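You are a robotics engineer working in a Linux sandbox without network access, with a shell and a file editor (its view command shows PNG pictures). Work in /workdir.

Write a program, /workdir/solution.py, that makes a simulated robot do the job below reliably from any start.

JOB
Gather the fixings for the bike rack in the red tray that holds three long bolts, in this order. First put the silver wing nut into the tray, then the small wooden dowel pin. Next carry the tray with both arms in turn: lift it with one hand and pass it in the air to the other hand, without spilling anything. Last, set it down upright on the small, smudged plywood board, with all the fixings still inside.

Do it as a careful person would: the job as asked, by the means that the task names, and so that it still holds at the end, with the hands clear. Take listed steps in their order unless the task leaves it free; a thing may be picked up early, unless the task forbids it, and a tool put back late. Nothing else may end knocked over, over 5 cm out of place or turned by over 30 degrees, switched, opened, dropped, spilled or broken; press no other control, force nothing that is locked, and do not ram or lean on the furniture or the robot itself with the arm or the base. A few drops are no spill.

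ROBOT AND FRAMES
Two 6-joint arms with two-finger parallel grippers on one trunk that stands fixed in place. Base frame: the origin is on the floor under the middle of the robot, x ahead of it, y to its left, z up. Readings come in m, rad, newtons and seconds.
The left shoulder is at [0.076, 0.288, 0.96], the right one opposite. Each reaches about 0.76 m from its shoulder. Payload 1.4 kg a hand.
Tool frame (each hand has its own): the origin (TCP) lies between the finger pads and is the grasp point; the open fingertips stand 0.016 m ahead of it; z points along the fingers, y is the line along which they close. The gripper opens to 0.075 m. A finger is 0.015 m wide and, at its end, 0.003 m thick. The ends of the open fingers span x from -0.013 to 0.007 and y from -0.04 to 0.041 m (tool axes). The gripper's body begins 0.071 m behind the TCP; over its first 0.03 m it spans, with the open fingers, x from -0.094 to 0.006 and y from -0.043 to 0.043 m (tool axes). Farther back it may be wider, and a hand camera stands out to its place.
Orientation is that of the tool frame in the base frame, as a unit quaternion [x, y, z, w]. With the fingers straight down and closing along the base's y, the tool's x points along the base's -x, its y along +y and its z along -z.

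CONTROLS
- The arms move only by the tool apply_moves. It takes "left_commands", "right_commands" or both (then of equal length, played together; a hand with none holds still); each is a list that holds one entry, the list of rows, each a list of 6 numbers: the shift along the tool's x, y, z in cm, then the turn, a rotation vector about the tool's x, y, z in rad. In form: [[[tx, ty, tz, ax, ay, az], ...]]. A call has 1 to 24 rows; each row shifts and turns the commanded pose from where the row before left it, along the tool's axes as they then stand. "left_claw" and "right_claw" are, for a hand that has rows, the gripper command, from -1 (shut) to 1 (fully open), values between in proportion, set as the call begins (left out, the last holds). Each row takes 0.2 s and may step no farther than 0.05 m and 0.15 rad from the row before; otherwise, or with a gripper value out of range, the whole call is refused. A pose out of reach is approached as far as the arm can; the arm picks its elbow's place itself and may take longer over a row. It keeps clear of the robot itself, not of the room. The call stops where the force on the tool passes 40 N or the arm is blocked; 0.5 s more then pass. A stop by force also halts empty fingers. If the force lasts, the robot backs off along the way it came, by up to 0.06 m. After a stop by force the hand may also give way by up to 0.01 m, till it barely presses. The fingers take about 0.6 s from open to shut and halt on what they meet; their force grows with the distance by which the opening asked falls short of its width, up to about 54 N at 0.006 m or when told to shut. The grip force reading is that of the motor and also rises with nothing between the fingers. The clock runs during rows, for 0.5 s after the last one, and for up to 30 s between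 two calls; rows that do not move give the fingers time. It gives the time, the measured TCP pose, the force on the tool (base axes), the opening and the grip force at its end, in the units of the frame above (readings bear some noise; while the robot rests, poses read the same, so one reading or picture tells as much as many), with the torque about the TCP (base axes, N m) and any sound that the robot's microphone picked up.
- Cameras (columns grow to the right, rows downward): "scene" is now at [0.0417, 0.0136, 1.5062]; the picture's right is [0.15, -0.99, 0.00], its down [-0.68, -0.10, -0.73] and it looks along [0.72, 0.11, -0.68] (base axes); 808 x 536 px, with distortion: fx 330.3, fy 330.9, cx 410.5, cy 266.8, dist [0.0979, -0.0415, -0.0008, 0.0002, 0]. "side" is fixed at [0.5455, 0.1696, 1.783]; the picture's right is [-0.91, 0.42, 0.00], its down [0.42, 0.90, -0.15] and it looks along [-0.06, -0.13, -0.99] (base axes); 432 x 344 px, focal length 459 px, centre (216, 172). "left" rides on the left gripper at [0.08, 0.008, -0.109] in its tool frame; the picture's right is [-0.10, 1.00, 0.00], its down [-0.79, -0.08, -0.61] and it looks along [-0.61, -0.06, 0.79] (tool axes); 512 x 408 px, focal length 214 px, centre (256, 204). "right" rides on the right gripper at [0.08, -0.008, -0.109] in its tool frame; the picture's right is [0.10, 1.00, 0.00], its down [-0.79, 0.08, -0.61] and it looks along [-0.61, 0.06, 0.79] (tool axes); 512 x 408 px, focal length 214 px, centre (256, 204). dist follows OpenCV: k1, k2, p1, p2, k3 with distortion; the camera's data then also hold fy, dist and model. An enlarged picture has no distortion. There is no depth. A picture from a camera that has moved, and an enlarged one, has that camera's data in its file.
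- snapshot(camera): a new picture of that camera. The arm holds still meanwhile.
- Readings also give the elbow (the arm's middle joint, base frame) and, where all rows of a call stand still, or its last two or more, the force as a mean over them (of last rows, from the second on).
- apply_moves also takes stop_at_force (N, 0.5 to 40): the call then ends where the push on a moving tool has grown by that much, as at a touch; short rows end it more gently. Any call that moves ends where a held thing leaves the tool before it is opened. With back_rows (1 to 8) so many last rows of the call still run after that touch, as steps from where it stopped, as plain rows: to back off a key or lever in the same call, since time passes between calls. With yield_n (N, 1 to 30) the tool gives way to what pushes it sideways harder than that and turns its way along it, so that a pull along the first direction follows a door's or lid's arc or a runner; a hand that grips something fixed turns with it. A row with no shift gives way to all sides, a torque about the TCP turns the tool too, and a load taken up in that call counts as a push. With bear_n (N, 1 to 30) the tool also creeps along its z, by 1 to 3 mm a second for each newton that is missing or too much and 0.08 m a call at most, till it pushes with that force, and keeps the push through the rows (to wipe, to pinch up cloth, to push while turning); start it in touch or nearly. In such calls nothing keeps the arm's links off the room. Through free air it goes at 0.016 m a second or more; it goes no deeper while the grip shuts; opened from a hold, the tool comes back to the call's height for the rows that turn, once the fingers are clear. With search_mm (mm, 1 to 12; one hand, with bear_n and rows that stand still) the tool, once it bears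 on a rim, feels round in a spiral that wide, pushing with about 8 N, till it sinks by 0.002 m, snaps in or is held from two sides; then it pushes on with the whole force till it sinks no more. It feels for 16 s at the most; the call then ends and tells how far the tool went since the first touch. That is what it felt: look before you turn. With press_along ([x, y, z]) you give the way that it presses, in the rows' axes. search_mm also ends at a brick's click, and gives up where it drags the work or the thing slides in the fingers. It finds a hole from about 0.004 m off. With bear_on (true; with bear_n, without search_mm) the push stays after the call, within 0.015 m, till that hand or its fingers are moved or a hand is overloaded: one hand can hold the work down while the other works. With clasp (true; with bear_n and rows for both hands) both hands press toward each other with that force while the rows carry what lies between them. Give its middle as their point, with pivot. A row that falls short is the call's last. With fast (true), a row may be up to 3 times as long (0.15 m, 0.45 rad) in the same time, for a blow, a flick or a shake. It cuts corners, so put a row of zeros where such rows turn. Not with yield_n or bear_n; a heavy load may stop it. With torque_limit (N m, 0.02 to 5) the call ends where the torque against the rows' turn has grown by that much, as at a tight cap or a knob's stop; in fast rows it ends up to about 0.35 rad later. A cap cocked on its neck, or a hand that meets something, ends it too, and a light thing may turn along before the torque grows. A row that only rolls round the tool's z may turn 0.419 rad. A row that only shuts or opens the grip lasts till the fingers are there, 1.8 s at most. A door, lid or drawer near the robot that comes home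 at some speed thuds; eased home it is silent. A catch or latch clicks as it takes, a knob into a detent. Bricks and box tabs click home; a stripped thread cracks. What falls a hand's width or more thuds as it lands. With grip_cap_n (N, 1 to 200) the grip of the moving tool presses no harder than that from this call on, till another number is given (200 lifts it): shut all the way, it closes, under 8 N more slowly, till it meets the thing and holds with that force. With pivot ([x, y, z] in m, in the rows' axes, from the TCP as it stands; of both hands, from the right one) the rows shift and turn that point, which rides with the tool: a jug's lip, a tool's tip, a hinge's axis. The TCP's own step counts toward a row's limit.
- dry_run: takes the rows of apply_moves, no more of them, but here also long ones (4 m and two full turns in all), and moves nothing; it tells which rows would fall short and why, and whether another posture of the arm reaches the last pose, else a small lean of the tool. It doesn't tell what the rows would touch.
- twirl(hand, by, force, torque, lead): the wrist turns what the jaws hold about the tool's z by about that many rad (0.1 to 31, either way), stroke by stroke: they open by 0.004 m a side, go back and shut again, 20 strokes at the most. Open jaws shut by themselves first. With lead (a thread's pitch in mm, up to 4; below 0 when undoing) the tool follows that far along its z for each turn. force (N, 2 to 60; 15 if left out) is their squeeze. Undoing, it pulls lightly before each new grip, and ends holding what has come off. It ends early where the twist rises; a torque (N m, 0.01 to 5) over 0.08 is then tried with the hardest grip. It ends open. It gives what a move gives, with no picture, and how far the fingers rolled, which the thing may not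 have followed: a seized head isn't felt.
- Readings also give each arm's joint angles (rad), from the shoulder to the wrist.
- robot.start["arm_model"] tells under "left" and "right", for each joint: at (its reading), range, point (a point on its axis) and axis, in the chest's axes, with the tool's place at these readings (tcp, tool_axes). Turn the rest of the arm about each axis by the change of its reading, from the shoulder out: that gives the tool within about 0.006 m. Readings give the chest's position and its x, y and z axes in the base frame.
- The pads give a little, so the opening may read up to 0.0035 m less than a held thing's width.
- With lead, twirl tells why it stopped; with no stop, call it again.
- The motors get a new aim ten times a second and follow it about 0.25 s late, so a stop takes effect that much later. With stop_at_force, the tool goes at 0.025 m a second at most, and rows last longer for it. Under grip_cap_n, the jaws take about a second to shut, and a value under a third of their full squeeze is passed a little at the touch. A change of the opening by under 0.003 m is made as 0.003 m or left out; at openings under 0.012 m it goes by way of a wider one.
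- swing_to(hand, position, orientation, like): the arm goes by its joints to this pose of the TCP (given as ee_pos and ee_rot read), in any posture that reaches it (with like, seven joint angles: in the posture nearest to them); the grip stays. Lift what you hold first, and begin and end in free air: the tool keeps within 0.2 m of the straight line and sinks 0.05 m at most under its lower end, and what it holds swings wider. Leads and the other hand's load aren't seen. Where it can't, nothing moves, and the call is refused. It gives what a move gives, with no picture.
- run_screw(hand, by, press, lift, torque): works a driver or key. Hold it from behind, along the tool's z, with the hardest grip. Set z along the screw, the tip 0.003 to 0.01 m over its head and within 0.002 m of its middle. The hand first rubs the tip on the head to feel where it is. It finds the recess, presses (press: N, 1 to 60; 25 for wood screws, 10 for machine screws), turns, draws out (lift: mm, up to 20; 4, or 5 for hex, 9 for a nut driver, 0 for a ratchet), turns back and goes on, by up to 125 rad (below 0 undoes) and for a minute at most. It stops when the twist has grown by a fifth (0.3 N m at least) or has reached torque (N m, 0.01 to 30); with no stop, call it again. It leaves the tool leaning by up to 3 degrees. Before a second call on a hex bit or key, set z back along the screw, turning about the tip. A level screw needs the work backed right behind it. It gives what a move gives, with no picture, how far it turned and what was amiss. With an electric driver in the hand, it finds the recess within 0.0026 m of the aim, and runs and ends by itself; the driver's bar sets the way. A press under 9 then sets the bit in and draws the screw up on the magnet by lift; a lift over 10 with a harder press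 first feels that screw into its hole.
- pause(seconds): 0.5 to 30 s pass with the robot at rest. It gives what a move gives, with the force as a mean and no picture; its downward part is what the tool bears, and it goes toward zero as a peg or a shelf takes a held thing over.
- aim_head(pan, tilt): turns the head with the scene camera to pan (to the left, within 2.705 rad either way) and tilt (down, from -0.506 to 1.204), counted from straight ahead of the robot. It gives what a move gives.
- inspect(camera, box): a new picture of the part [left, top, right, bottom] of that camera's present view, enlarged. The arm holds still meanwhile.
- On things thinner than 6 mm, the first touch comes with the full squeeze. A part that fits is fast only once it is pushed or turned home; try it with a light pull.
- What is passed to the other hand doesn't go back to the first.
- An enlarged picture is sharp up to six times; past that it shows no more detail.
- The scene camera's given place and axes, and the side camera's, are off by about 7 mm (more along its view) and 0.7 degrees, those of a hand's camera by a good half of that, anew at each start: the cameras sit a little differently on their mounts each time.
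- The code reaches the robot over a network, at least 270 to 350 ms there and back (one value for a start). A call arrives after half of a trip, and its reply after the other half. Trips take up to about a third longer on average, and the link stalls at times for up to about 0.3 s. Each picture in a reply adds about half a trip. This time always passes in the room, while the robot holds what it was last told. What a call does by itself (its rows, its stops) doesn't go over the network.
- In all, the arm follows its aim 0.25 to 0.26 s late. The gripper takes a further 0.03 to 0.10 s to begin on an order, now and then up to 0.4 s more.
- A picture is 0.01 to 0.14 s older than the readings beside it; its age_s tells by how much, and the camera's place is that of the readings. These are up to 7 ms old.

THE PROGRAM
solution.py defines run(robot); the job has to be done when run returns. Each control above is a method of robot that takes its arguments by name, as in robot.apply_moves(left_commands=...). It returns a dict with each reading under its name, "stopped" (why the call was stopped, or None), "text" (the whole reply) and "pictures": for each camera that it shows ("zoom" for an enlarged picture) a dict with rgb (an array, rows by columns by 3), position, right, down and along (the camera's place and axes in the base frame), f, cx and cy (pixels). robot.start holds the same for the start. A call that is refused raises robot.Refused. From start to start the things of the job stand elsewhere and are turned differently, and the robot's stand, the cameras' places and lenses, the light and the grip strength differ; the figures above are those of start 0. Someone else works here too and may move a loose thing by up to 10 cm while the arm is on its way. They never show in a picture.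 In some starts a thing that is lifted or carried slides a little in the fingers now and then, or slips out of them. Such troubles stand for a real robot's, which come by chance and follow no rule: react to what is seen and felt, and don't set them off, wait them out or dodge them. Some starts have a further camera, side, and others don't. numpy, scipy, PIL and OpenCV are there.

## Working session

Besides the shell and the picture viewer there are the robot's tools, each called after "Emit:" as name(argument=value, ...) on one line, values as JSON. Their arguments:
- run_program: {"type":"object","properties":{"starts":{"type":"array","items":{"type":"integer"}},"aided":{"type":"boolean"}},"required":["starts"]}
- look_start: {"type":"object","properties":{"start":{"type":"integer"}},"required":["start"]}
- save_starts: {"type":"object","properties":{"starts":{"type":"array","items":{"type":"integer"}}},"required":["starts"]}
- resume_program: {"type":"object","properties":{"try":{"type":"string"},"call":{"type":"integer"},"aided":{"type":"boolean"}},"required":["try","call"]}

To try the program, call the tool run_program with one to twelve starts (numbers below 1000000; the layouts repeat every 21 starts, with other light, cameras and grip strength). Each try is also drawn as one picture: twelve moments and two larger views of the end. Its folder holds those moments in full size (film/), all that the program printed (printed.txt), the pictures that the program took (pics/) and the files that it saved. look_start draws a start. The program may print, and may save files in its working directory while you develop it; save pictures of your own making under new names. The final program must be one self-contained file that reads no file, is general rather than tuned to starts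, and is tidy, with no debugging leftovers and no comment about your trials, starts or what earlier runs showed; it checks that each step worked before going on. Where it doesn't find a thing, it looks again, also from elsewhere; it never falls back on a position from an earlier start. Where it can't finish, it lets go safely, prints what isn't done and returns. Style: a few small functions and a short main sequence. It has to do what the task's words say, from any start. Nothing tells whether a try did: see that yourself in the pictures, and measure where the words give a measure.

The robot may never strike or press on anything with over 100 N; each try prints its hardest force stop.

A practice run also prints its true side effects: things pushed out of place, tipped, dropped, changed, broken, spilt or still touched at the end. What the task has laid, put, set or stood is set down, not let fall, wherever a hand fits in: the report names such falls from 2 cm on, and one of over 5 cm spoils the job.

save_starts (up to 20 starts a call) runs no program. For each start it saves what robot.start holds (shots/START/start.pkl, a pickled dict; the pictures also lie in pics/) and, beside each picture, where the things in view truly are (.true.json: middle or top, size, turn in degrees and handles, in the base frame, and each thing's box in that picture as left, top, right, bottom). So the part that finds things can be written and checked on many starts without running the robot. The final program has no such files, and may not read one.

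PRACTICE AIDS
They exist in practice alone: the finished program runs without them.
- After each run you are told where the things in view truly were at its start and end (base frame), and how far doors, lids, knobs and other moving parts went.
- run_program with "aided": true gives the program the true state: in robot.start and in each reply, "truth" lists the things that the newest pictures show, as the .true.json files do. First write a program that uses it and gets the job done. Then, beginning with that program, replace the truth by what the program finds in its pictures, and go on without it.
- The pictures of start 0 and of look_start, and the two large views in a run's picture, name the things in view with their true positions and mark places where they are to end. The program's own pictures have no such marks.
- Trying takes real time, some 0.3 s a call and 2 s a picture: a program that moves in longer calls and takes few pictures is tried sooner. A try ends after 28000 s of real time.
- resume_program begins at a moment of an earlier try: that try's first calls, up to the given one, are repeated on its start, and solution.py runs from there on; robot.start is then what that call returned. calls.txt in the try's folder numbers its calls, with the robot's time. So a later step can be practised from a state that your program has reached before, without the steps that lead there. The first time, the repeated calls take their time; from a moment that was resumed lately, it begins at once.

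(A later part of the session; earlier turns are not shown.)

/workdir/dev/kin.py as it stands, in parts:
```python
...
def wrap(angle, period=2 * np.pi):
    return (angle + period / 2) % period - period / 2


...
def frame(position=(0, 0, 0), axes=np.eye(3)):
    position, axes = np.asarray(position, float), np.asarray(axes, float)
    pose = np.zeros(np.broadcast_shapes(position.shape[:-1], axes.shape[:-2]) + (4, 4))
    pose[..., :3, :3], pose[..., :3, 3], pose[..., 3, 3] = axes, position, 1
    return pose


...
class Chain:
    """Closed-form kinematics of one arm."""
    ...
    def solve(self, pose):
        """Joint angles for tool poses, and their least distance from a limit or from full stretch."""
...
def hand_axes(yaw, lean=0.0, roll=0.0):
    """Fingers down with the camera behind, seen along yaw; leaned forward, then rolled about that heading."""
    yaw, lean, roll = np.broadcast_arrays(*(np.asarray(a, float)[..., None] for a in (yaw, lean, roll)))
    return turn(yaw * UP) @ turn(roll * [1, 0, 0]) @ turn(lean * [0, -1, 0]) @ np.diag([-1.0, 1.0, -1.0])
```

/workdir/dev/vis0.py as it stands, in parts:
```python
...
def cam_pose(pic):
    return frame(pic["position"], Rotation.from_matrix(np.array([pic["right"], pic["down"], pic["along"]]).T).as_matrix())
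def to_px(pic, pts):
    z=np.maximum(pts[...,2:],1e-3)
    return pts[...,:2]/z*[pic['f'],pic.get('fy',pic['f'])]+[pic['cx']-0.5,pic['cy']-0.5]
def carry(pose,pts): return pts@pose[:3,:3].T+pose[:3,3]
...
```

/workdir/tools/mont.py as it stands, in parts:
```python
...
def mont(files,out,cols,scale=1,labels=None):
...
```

```bash
cd /workdir; cat > tools/data.py <<'EOF'
import pickle,glob,numpy as np,sys
def runs(pat=('runs/009_*','runs/010_*')):
    out={}
    for p in pat:
        for d in sorted(glob.glob('/workdir/'+p)):
            try: out[int(d.split('start')[-1])]=pickle.load(open(d+'/log.pkl','rb'))
            except Exception as e: print(d,e)
    return out
def get(L,cam,tag,kind=None):
    return [e for e in L['log'] if e.get('cam')==cam and e['tag']==tag and (kind is None or e['kind']==kind)]
EOF
python3 - <<'EOF'
import sys; sys.path.insert(0,'tools')
from data import *; from mont import mont
R=runs()
L=R[21]
for e in L['log']: print(e['kind'],e.get('cam',e.get('hand')),e['tag'], {k:v for k,v in e['pic'].items() if k not in('rgb','position','right','down','along')} if 'pic' in e else '')
print(L['T'])
ks=list(R)
mont([get(R[k],'scene','all')[0]['pic']['rgb'][...,::-1].copy() for k in ks[:12]],'view/a.png',3,0.75,[str(k) for k in ks[:12]])
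mont([get(R[k],'scene','all')[0]['pic']['rgb'][...,::-1].copy() for k in ks[12:]],'view/b.png',3,0.75,[str(k) for k in ks[12:]])
EOF
```

```text
move left park 
move right park 
pic scene full {'f': 319.1, 'cx': 410.5, 'cy': 266.8, 'fy': 319.7, 'dist': array([ 0.0979, -0.0415, -0.0008,  0.0002,  0.    ]), 'model': 'radial', 'age_s': 0.043}
zoom scene all {'f': 664.3, 'cx': 422.4, 'cy': 260.6, 'age_s': 0.047}
zoom scene tileL {'f': 1293.4, 'cx': 777.4, 'cy': 242.4, 'age_s': 0.037}
zoom scene tileR {'f': 1282.8, 'cx': 134.6, 'cy': 244.5, 'age_s': 0.044}
move left bolt tray 
pic left bolt tray {'f': 213.9, 'cx': 256.0, 'cy': 204.0, 'age_s': 0.021}
zoom left fingers {'f': 545.4, 'cx': 256.0, 'cy': 290.7, 'age_s': 0.038}
move left wing nut 
pic left wing nut {'f': 213.9, 'cx': 256.0, 'cy': 204.0, 'age_s': 0.022}
zoom left wing nut {'f': 681.7, 'cx': 281.5, 'cy': 551.4, 'age_s': 0.025}
move left wing nut 
pic left wing nut {'f': 213.9, 'cx': 256.0, 'cy': 204.0, 'age_s': 0.019}
zoom left wing nut {'f': 681.7, 'cx': 256.0, 'cy': 427.1, 'age_s': 0.046}
move left  
move left dowel pin 
pic left dowel pin {'f': 213.9, 'cx': 256.0, 'cy': 204.0, 'age_s': 0.04}
zoom left dowel pin {'f': 681.7, 'cx': 281.5, 'cy': 497.2, 'age_s': 0.024}
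move left dowel pin 
pic left dowel pin {'f': 213.9, 'cx': 256.0, 'cy': 204.0, 'age_s': 0.047}
zoom left dowel pin {'f': 681.7, 'cx': 256.0, 'cy': 427.1, 'age_s': 0.031}
move left  
move left park 
move right rough plywood blank 
pic right rough plywood blank {'f': 213.9, 'cx': 256.0, 'cy': 204.0, 'age_s': 0.026}
zoom right fingers {'f': 545.4, 'cx': 256.0, 'cy': 290.7, 'age_s': 0.033}
move right park 
pic scene end {'f': 319.1, 'cx': 410.5, 'cy': 266.8, 'fy': 319.7, 'dist': array([ 0.0979, -0.0415, -0.0008,  0.0002,  0.    ]), 'model': 'radial', 'age_s': 0.046}
{'wing nut': {'name': 'wing nut', 'centre': [0.536, 0.127, 0.772], 'size': [0.038, 0.012, 0.019], 'yaw': 127.0, 'tilt': 0, 'foot_top_z': [0.762, 0.781]}, 'bolt tray': {'name': 'bolt tray', 'centre': [0.587, 0.252, 0.782], 'size': [0.16, 0.11, 0.04], 'yaw': -117.0, 'tilt': 0, 'foot_top_z': [0.762, 0.802]}, 'dowel pin': {'name': 'dowel pin', 'centre': [0.549, 0.029, 0.767], 'size': [0.04, 0.01, 0.01], 'yaw': 102.0, 'tilt': 0, 'foot_top_z': [0.762, 0.772]}, 'rough plywood blank': {'name': 'rough plywood blank', 'centre': [0.628, -0.113, 0.771], 'size': [0.14, 0.09, 0.018], 'yaw': -136.0, 'tilt': 0, 'foot_top_z': [0.762, 0.78]}, 'long bolt': {'name': 'long bolt', 'centre': [0.561, 0.262, 0.773], 'size': [0.105, 0.015, 0.013], 'yaw': -117.0, 'tilt': 0, 'foot_top_z': [0.766, 0.779]}, 'pencil': {'name': 'pencil', 'centre': [0.73, 0.15, 0.766], 'size': [0.172, 0.008, 0.008], 'yaw': -78.0, 'tilt': 0, 'foot_top_z': [0.762, 0.77]}, 'plywood strip': {'name': 'plywood strip', 'centre': [0.765, 0.526, 0.769], 'size': [0.533, 0.038, 0.015], 'yaw': -90.0, 'tilt': 0, 'foot_top_z': [0.762, 0.777]}, 'drilled strip': {'name': 'drilled strip', 'centre': [0.835, 0.457, 0.769], 'size': [0.533, 0.038, 0.015], 'yaw': -90.0, 'tilt': 0, 'foot_top_z':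 [0.762, 0.777]}, 'wooden roller': {'name': 'wooden roller', 'centre': [0.94, 0.352, 0.792], 'size': [0.035, 0.035, 0.06], 'yaw': -51.0, 'tilt': 0, 'foot_top_z': [0.762, 0.822]}, 'hand brush': {'name': 'hand brush', 'centre': [0.9, -0.164, 0.801], 'size': [0.284, 0.036, 0.078], 'yaw': -10.0, 'tilt': 0, 'foot_top_z': [0.762, 0.84], 'handles': [[0.817, -0.149, 0.825]]}, 'bench cupboard door': {'name': 'bench cupboard door', 'centre': [0.48, -0.009, 0.413], 'handles': [[0.436, 0.26, 0.6]], 'moves': 'turns', 'axis': [0.0, 0.0, 1.0], 'pivot': [0.472, -0.336, 0.4], 'now': 0.0, 'shut_open': [0.0, 105.0]}, 'washer': {'name': 'washer', 'centre': [1.03, 0.007, 0.767], 'size': [0.024, 0.024, 0.003], 'yaw': -90.0, 'tilt': 0, 'foot_top_z': [0.766, 0.769]}, 'washer tray': {'name': 'washer tray', 'centre': [1.05, -0.013, 0.777], 'size': [0.11, 0.11, 0.03], 'yaw': -90.0, 'tilt': 0, 'foot_top_z': [0.762, 0.792]}}
```

View /workdir/view/a.png

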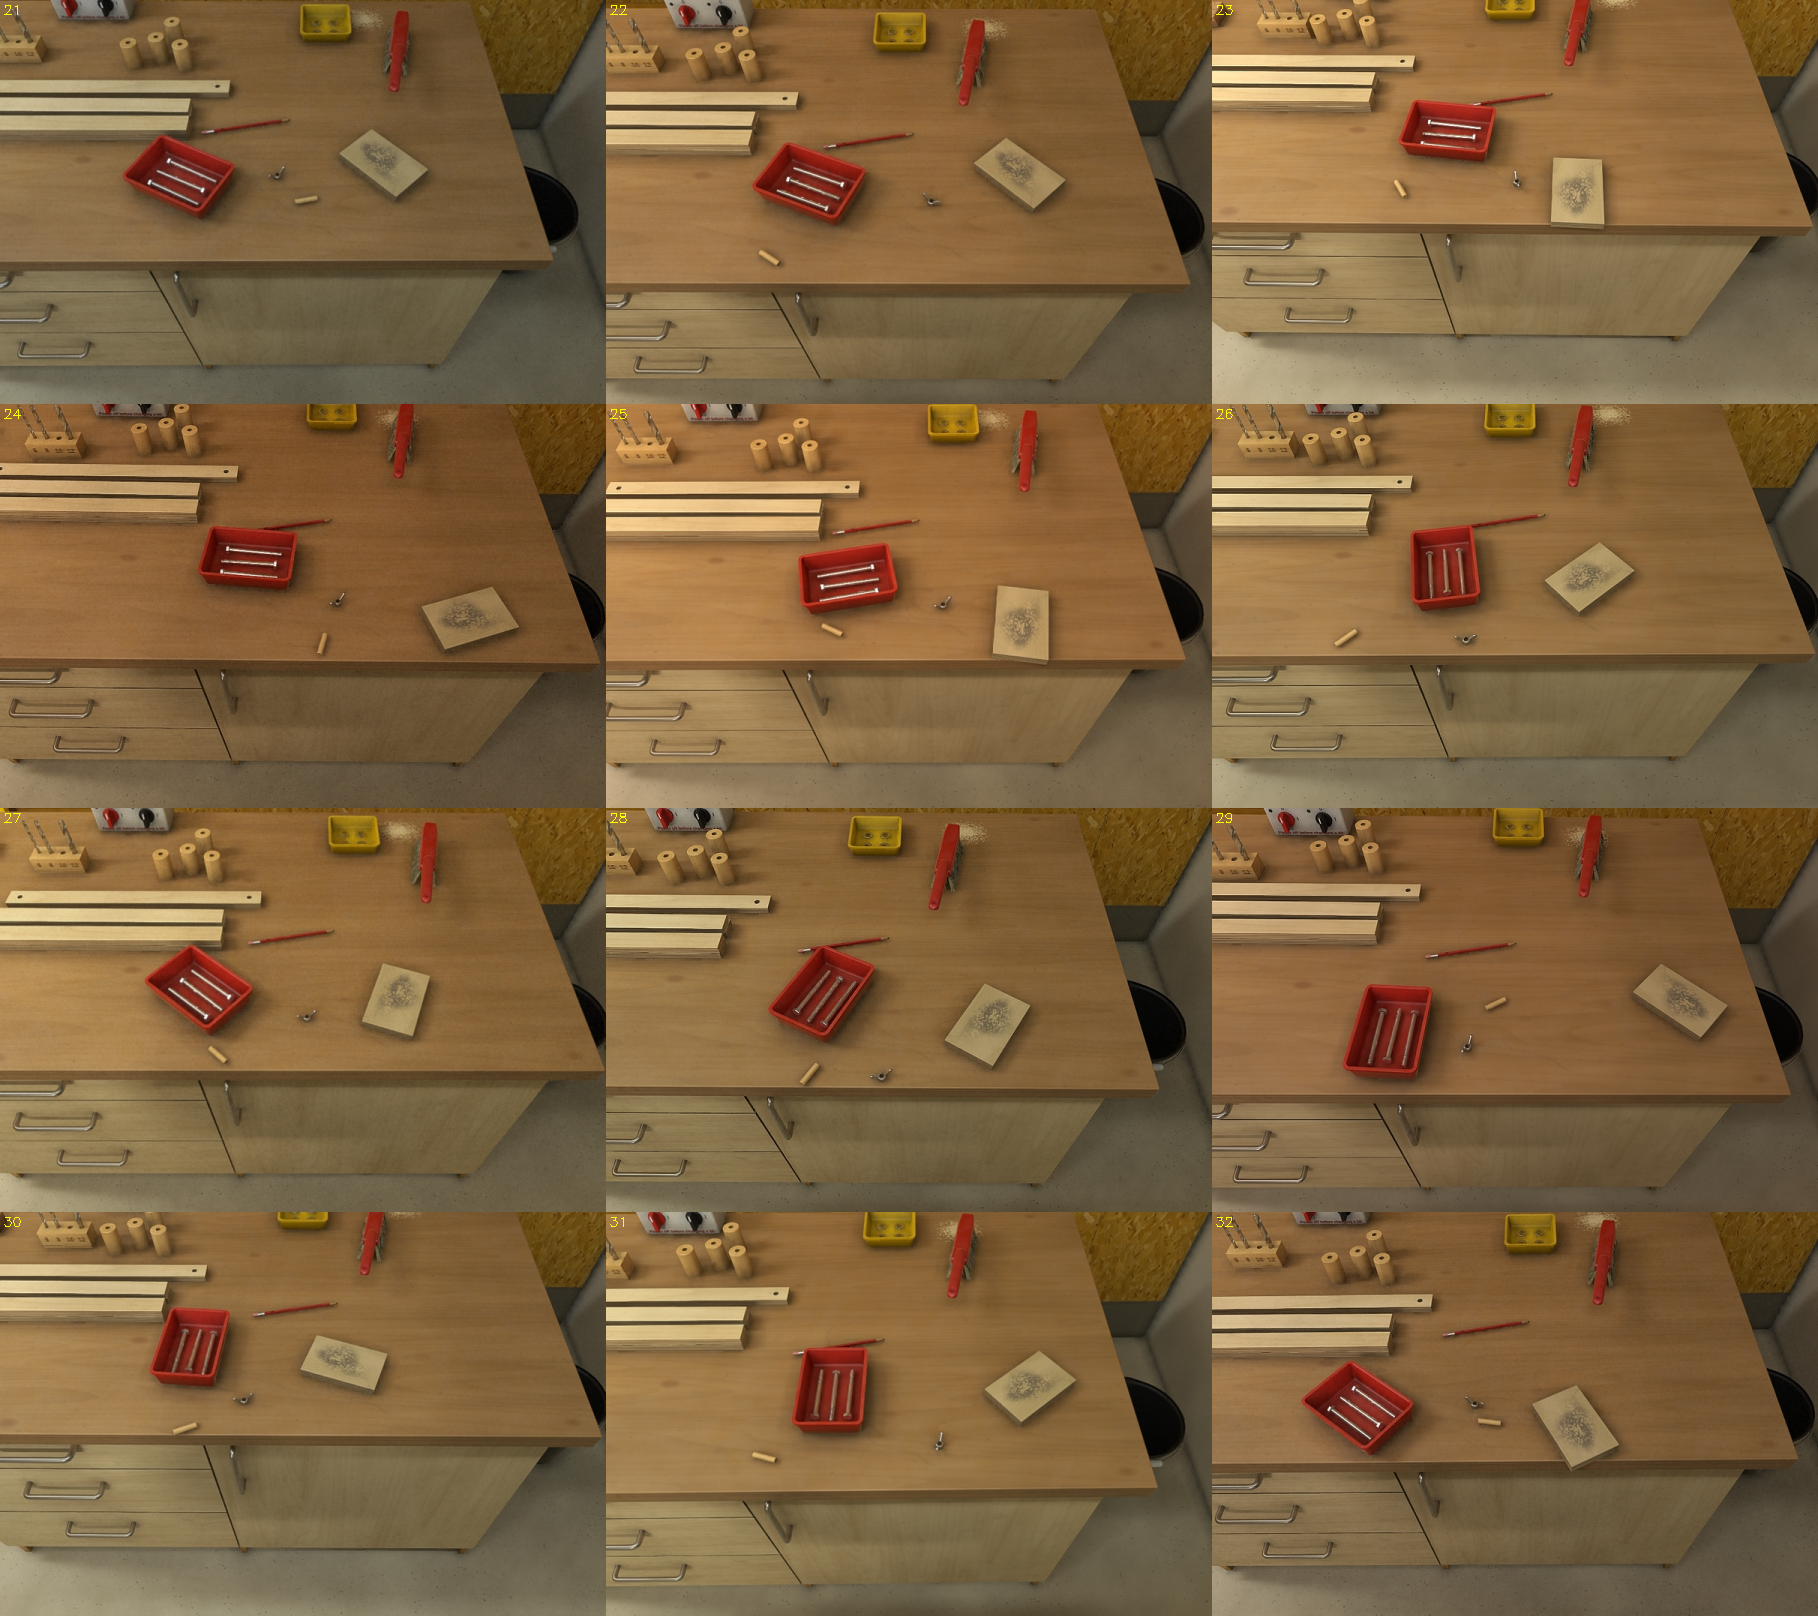

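View /workdir/view/b.png

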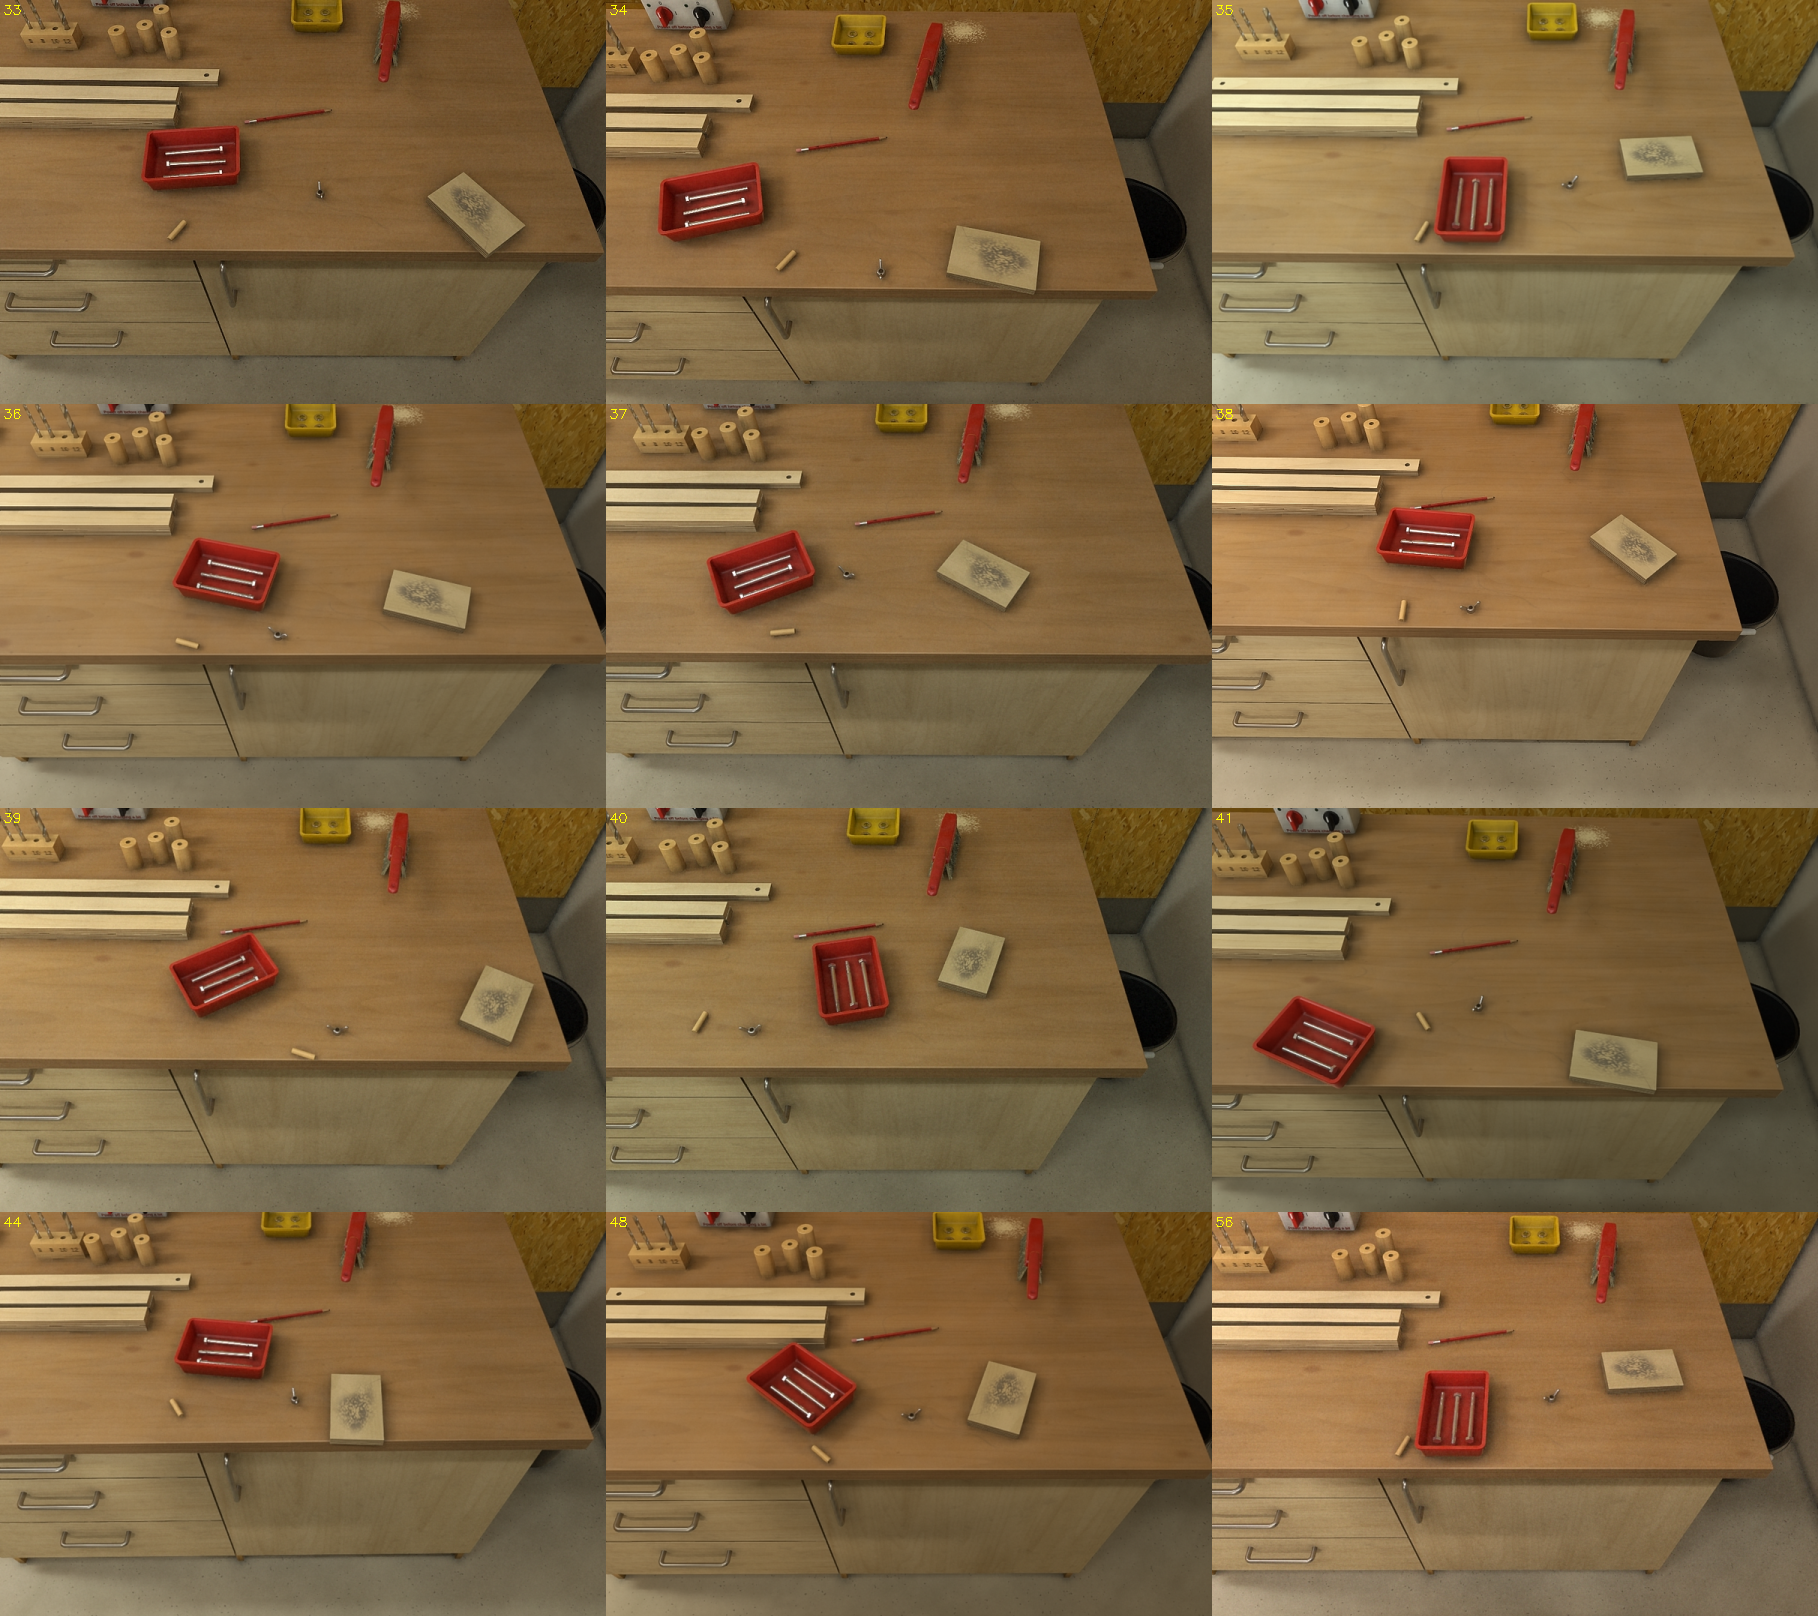

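```bash
cd /workdir; python3 - <<'EOF'
import sys; sys.path.insert(0,'tools')
from data import *; from mont import mont
R=runs()
ks=list(R)
ims=[];lab=[]
for k in [21,22,23,25,28,35]:
    for e in R[k]['log']:
        if e['kind']=='pic' and e['cam'] in('left','right'):
            ims.append(e['pic']['rgb'][...,::-1].copy()); lab.append('%d %s'%(k,e['tag']))
    while len(ims)%6: ims.append(np.zeros((408,512,3),np.uint8)); lab.append('')
mont(ims,'view/a.png',6,0.62,lab)
ims=[get(R[k],c,'fingers')[0]['pic']['rgb'][...,::-1].copy() for k in ks[:12] for c in('left','right')]
mont(ims,'view/b.png',6,0.62,[str(k)+c for k in ks[:12] for c in 'lr'])
EOF
```

```text
(no output)
```

View /workdir/view/a.png

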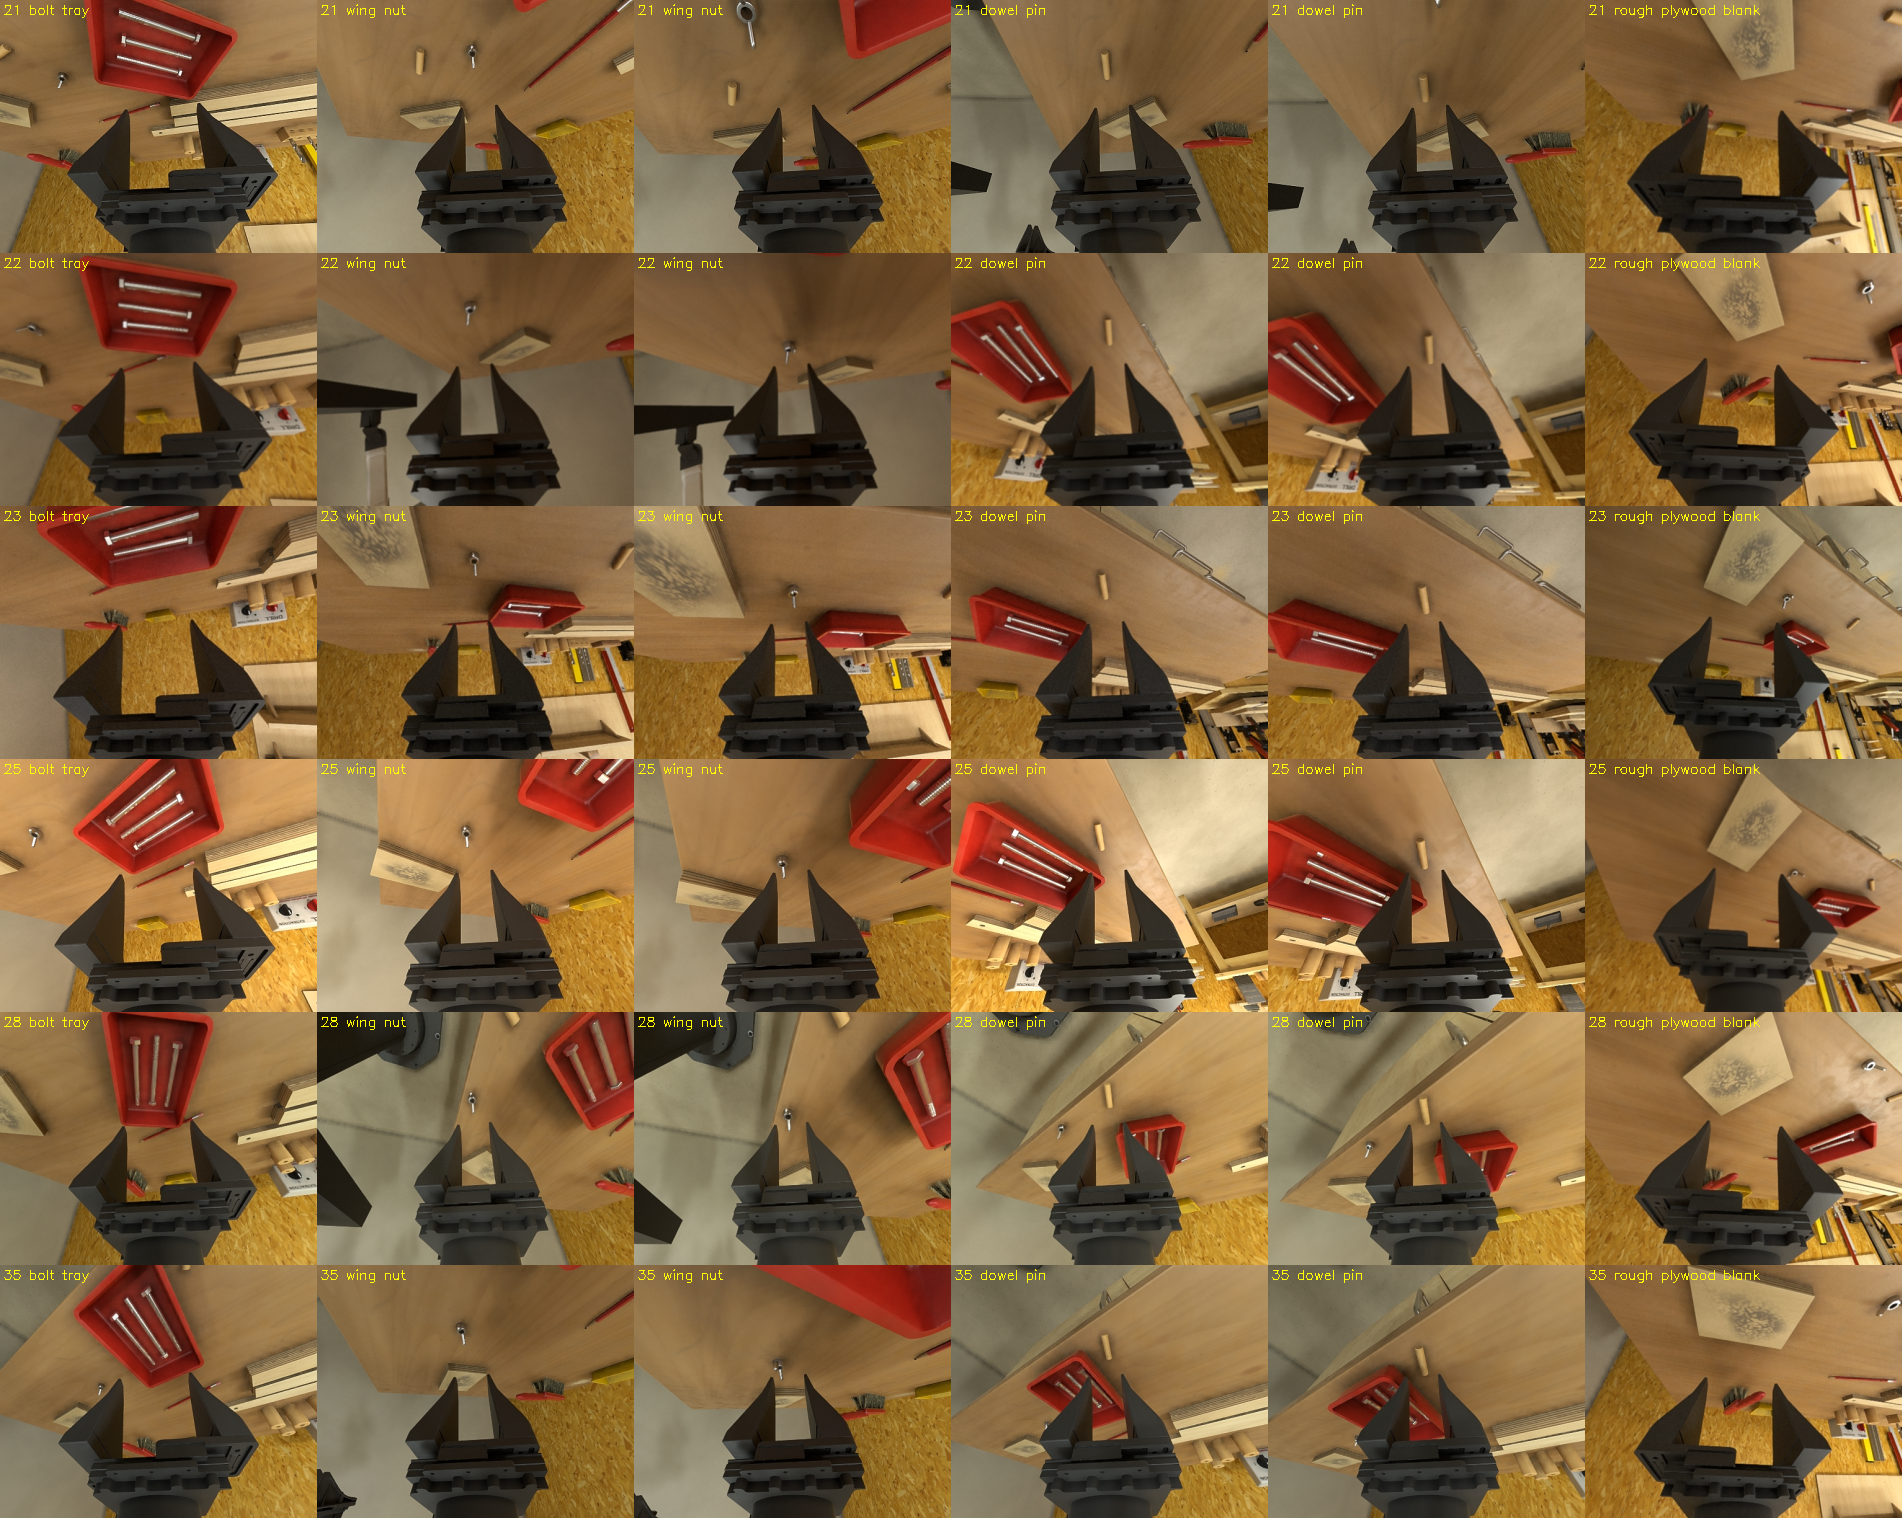

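View /workdir/view/b.png

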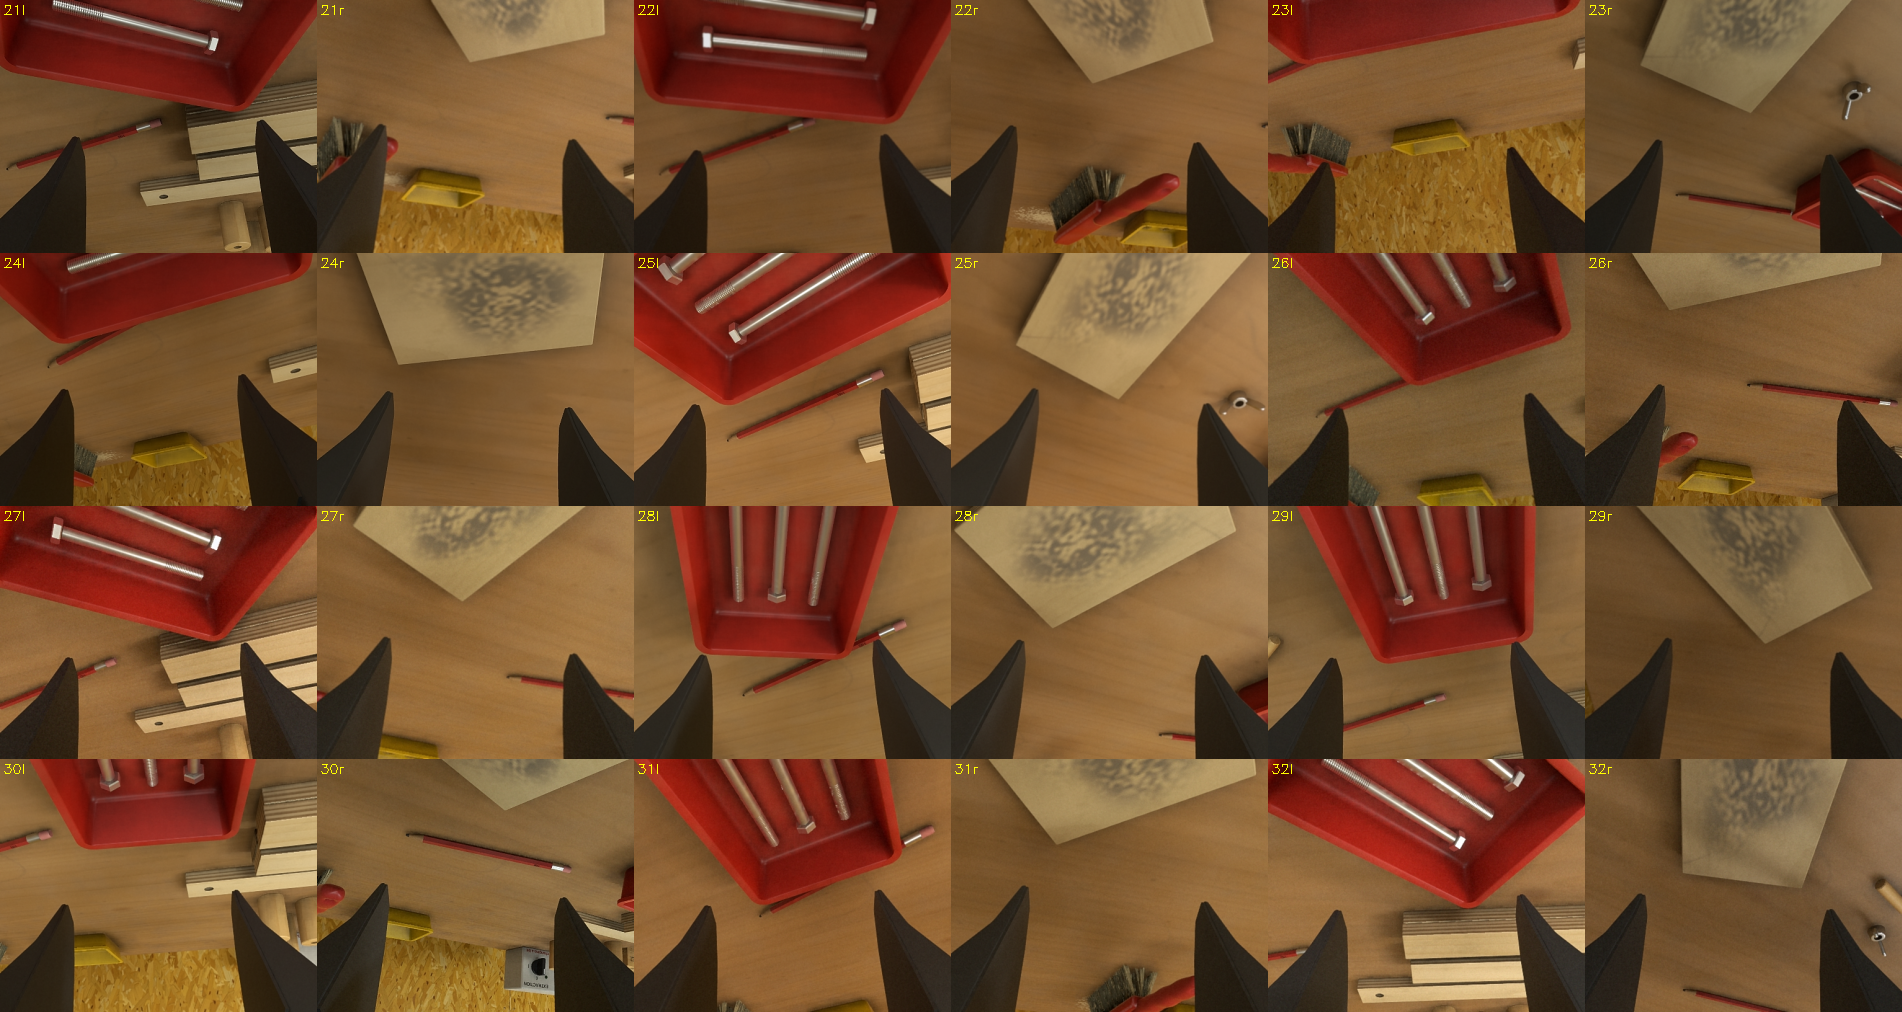

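```bash
cd /workdir; cat > tools/t_reach.py <<'EOF'
import sys; sys.path[:0]=['tools','dev']
from data import *; from kin import *
R=runs()
L=R[21]; st=L['start']
print(np.round(st['arm_model']['left']['range'],2).tolist())
C={h:Chain(st['arm_model'][h],np.array(st['chest position'])) for h in('left','right')}
print(np.round(C['left'].points,3), C['left'].wrist, C['left'].tool[:3,3])
for lean in (0,.2,.4,.6,.7,.8):
    r=np.arange(.3,.85,.005); ok=C['left'].solve(frame(np.stack([.06+r,.3+0*r,.775+0*r],1),hand_axes(0,lean)))[1]>.08
    ok2=C['left'].solve(frame(np.stack([.06+r,.3+0*r,.87+0*r],1),hand_axes(0,lean)))[1]>.08
    print(lean,r[ok].max().round(3),r[ok2].max().round(3))
leans=np.arange(-.15,.76,.15)
for k in sorted(R)[:21]:
    T=R[k]['T']; s=''
    for h,n,side,z in(('left','bolt tray',1,.795),('right','rough plywood blank',-1,.813)):
        t=T[n]; s+=' | %s %4d '%(np.round(t['centre'][:2],2),t['yaw'])
        for half,off in((.08,90),(.055,0)):
            s+=' S' if off else ' L'
            for j in(0,180):
                ph=wrap(np.radians(t['yaw']+off+j)); p=np.array([*t['centre'][:2],z])+side*half*np.array([-np.sin(ph),np.cos(ph),0])
                A=hand_axes(ph,leans,-side*.17)
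                m=np.minimum(C[h].solve(frame(p,A))[1],C[h].solve(frame(p+[0,0,.07],A))[1])
                if (m>.08).any(): s+=' %4d:%s'%(np.degrees(ph),''.join('x' if v>.08 else '.' for v in m))
    print(k,s)
print(hand_axes(0,0,-.17)[:,2])
EOF
python3 tools/t_reach.py
```

```text
[[-2.58, 3.02], [-1.54, 2.06], [0.0, 0.0], [0.03, 3.05], [-1.54, 1.54], [0.03, 3.11], [-2.06, 2.06]]
[[0.06  0.3   0.919]
 [0.08  0.296 0.96 ]
 [0.107 0.291 1.223]
 [0.355 0.243 1.233]
 [0.394 0.236 1.159]
 [0.355 0.243 1.124]] [0.35478108 0.24347978 1.15905091] [0.3104 0.2426 0.9929]
0 0.475 0.455
0.2 0.525 0.505
0.4 0.575 0.555
0.6 0.62 0.605
0.7 0.645 0.63
0.8 0.665 0.655
21  | [0.59 0.25] -117  S  -27:.....xx L   63:xxxxxxx | [ 0.63 -0.11] -136  S  -45:..xxxxx L
22  | [0.56 0.19]   67  S  -22:....xxx L   67:xxxxxxx | [ 0.59 -0.18] -136  S  -45:.xxxxxx L   44:......x
23  | [0.67 0.16]  -97  S   -6:......x L | [ 0.54 -0.08]   -3  S L   -2:...xxxx
24  | [0.63 0.12]  -95  S   -4:.....xx L   85:xxx.... | [ 0.51 -0.27]  -71  S   18:...xxxx L  -71:xxxxxxx
25  | [0.58 0.14]  101  S   11:...xxxx L | [ 0.5  -0.16]   -8  S  -98:x...... L   -8:.xxxxxx
26  | [0.6  0.15] -172  S   98:x...... L    8:...xxxx | [ 0.58 -0.11]  -50  S   40:......x L  -49:.xxxxxx
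27  | [0.58 0.21]   50  S  -39:......x L   49:xxxxxxx | [ 0.57 -0.14]  160  S L  -19:..xxxxx
28  | [0.55 0.17]  -26  S   63:xxxxxxx L  -26:...xxxx | [ 0.49 -0.11]  148  S   58:.....xx L  -32:xxxxxxx
29  | [0.48 0.22]  177  S   87:xxxxx.. L   -3:.xxxxxx | [ 0.56 -0.28]   47  S  -42:xxxxxxx L   47:......x
30  | [0.66 0.24]  176  S   85:xxxxxxx L   -3:.....xx | [ 0.63 -0.05] -110  S  -20:....xxx L
31  | [0.56 0.15]    0  S   90:xxxx... L    0:...xxxx | [ 0.57 -0.2 ]  -51  S   38:......x L  -51:xxxxxxx
32  | [0.52 0.31] -127  S  -36:....xxx L   53:xxxxxxx | [ 0.49 -0.06]   27  S  -62:xxxxxxx L   27:...xxxx
33  | [0.6  0.21]   95  S    4:....xxx L   95:xxxxx.. | [ 0.5  -0.27] -143  S  -53:xxxxxxx L   36:...xxxx
34  | [0.53 0.35]  -75  S   15:..xxxxx L  104:xxxxxx. | [ 0.43 -0.12]   78  S  -12:xxxxxxx L   77:...xxxx
35  | [0.53 0.11]    0  S   90:xx..... L    0:..xxxxx | [ 0.64 -0.23]  -86  S    4:.....xx L  -86:xxxxxx.
36  | [0.58 0.16] -104  S  -13:....xxx L   76:xxxxxxx | [ 0.53 -0.19] -107  S  -17:.xxxxxx L
37  | [0.58 0.28]  -64  S   26:..xxxxx L | [ 0.59 -0.11]   56  S  -33:.xxxxxx L
38  | [0.66 0.18]  -96  S   -6:......x L | [ 0.66 -0.21]   43  S  -46:...xxxx L
39  | [0.59 0.16]  121  S   31:..xxxxx L | [ 0.54 -0.32]  -30  S L  -29:.xxxxxx
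40  | [0.59 0.12] -168  S L   11:...xxxx | [ 0.65 -0.11]  -19  S L  -18:.....xx
41  | [0.45 0.34]   67  S  -22:.xxxxxx L   67:xxxxxxx -113:xxx.... | [ 0.42 -0.15] -100  S   -9:xxxxxxx L   80:..xxxxx
[ 0.         -0.16918235 -0.98558477]
```

```bash
cd /workdir; python3 - <<'EOF'
import sys; sys.path[:0]=['tools','dev']
from data import *; from mont import mont
from kin import *
exec(open('dev/vis0.py').read())
R=runs()
ks=list(R)
ims=[];lab=[]
for k in ks:
    L=R[k]
    z=get(L,'left','wing nut','zoom')
    for e in z[-1:]:
        ims.append(e['pic']['rgb'][60:380,110:400,::-1].copy()); lab.append('%d'%k)
mont(ims,'view/a.png',8,0.8,lab)
ims=[];lab=[]
for k in ks:
    L=R[k]; t=[t for t in get(L,'scene','full')[0]['truth'] if t['name']=='wing nut'][0]
    for tag in('all','tileL'):
        p=get(L,'scene',tag)[0]['pic']; u=to_px(p,carry(np.linalg.inv(cam_pose(p)),np.array(t['centre'])))
        s=p['f']/1290*50
        M=np.array([[100/s,0,100-u[0]*100/s],[0,100/s,100-u[1]*100/s]])
        ims.append(cv2.warpAffine(p['rgb'][...,::-1].copy(),M,(200,200),flags=cv2.INTER_CUBIC)); lab.append('%d %d'%(k,t['yaw']))
mont(ims,'view/b.png',10,0.95,lab)
EOF
```

```text
(no output)
```

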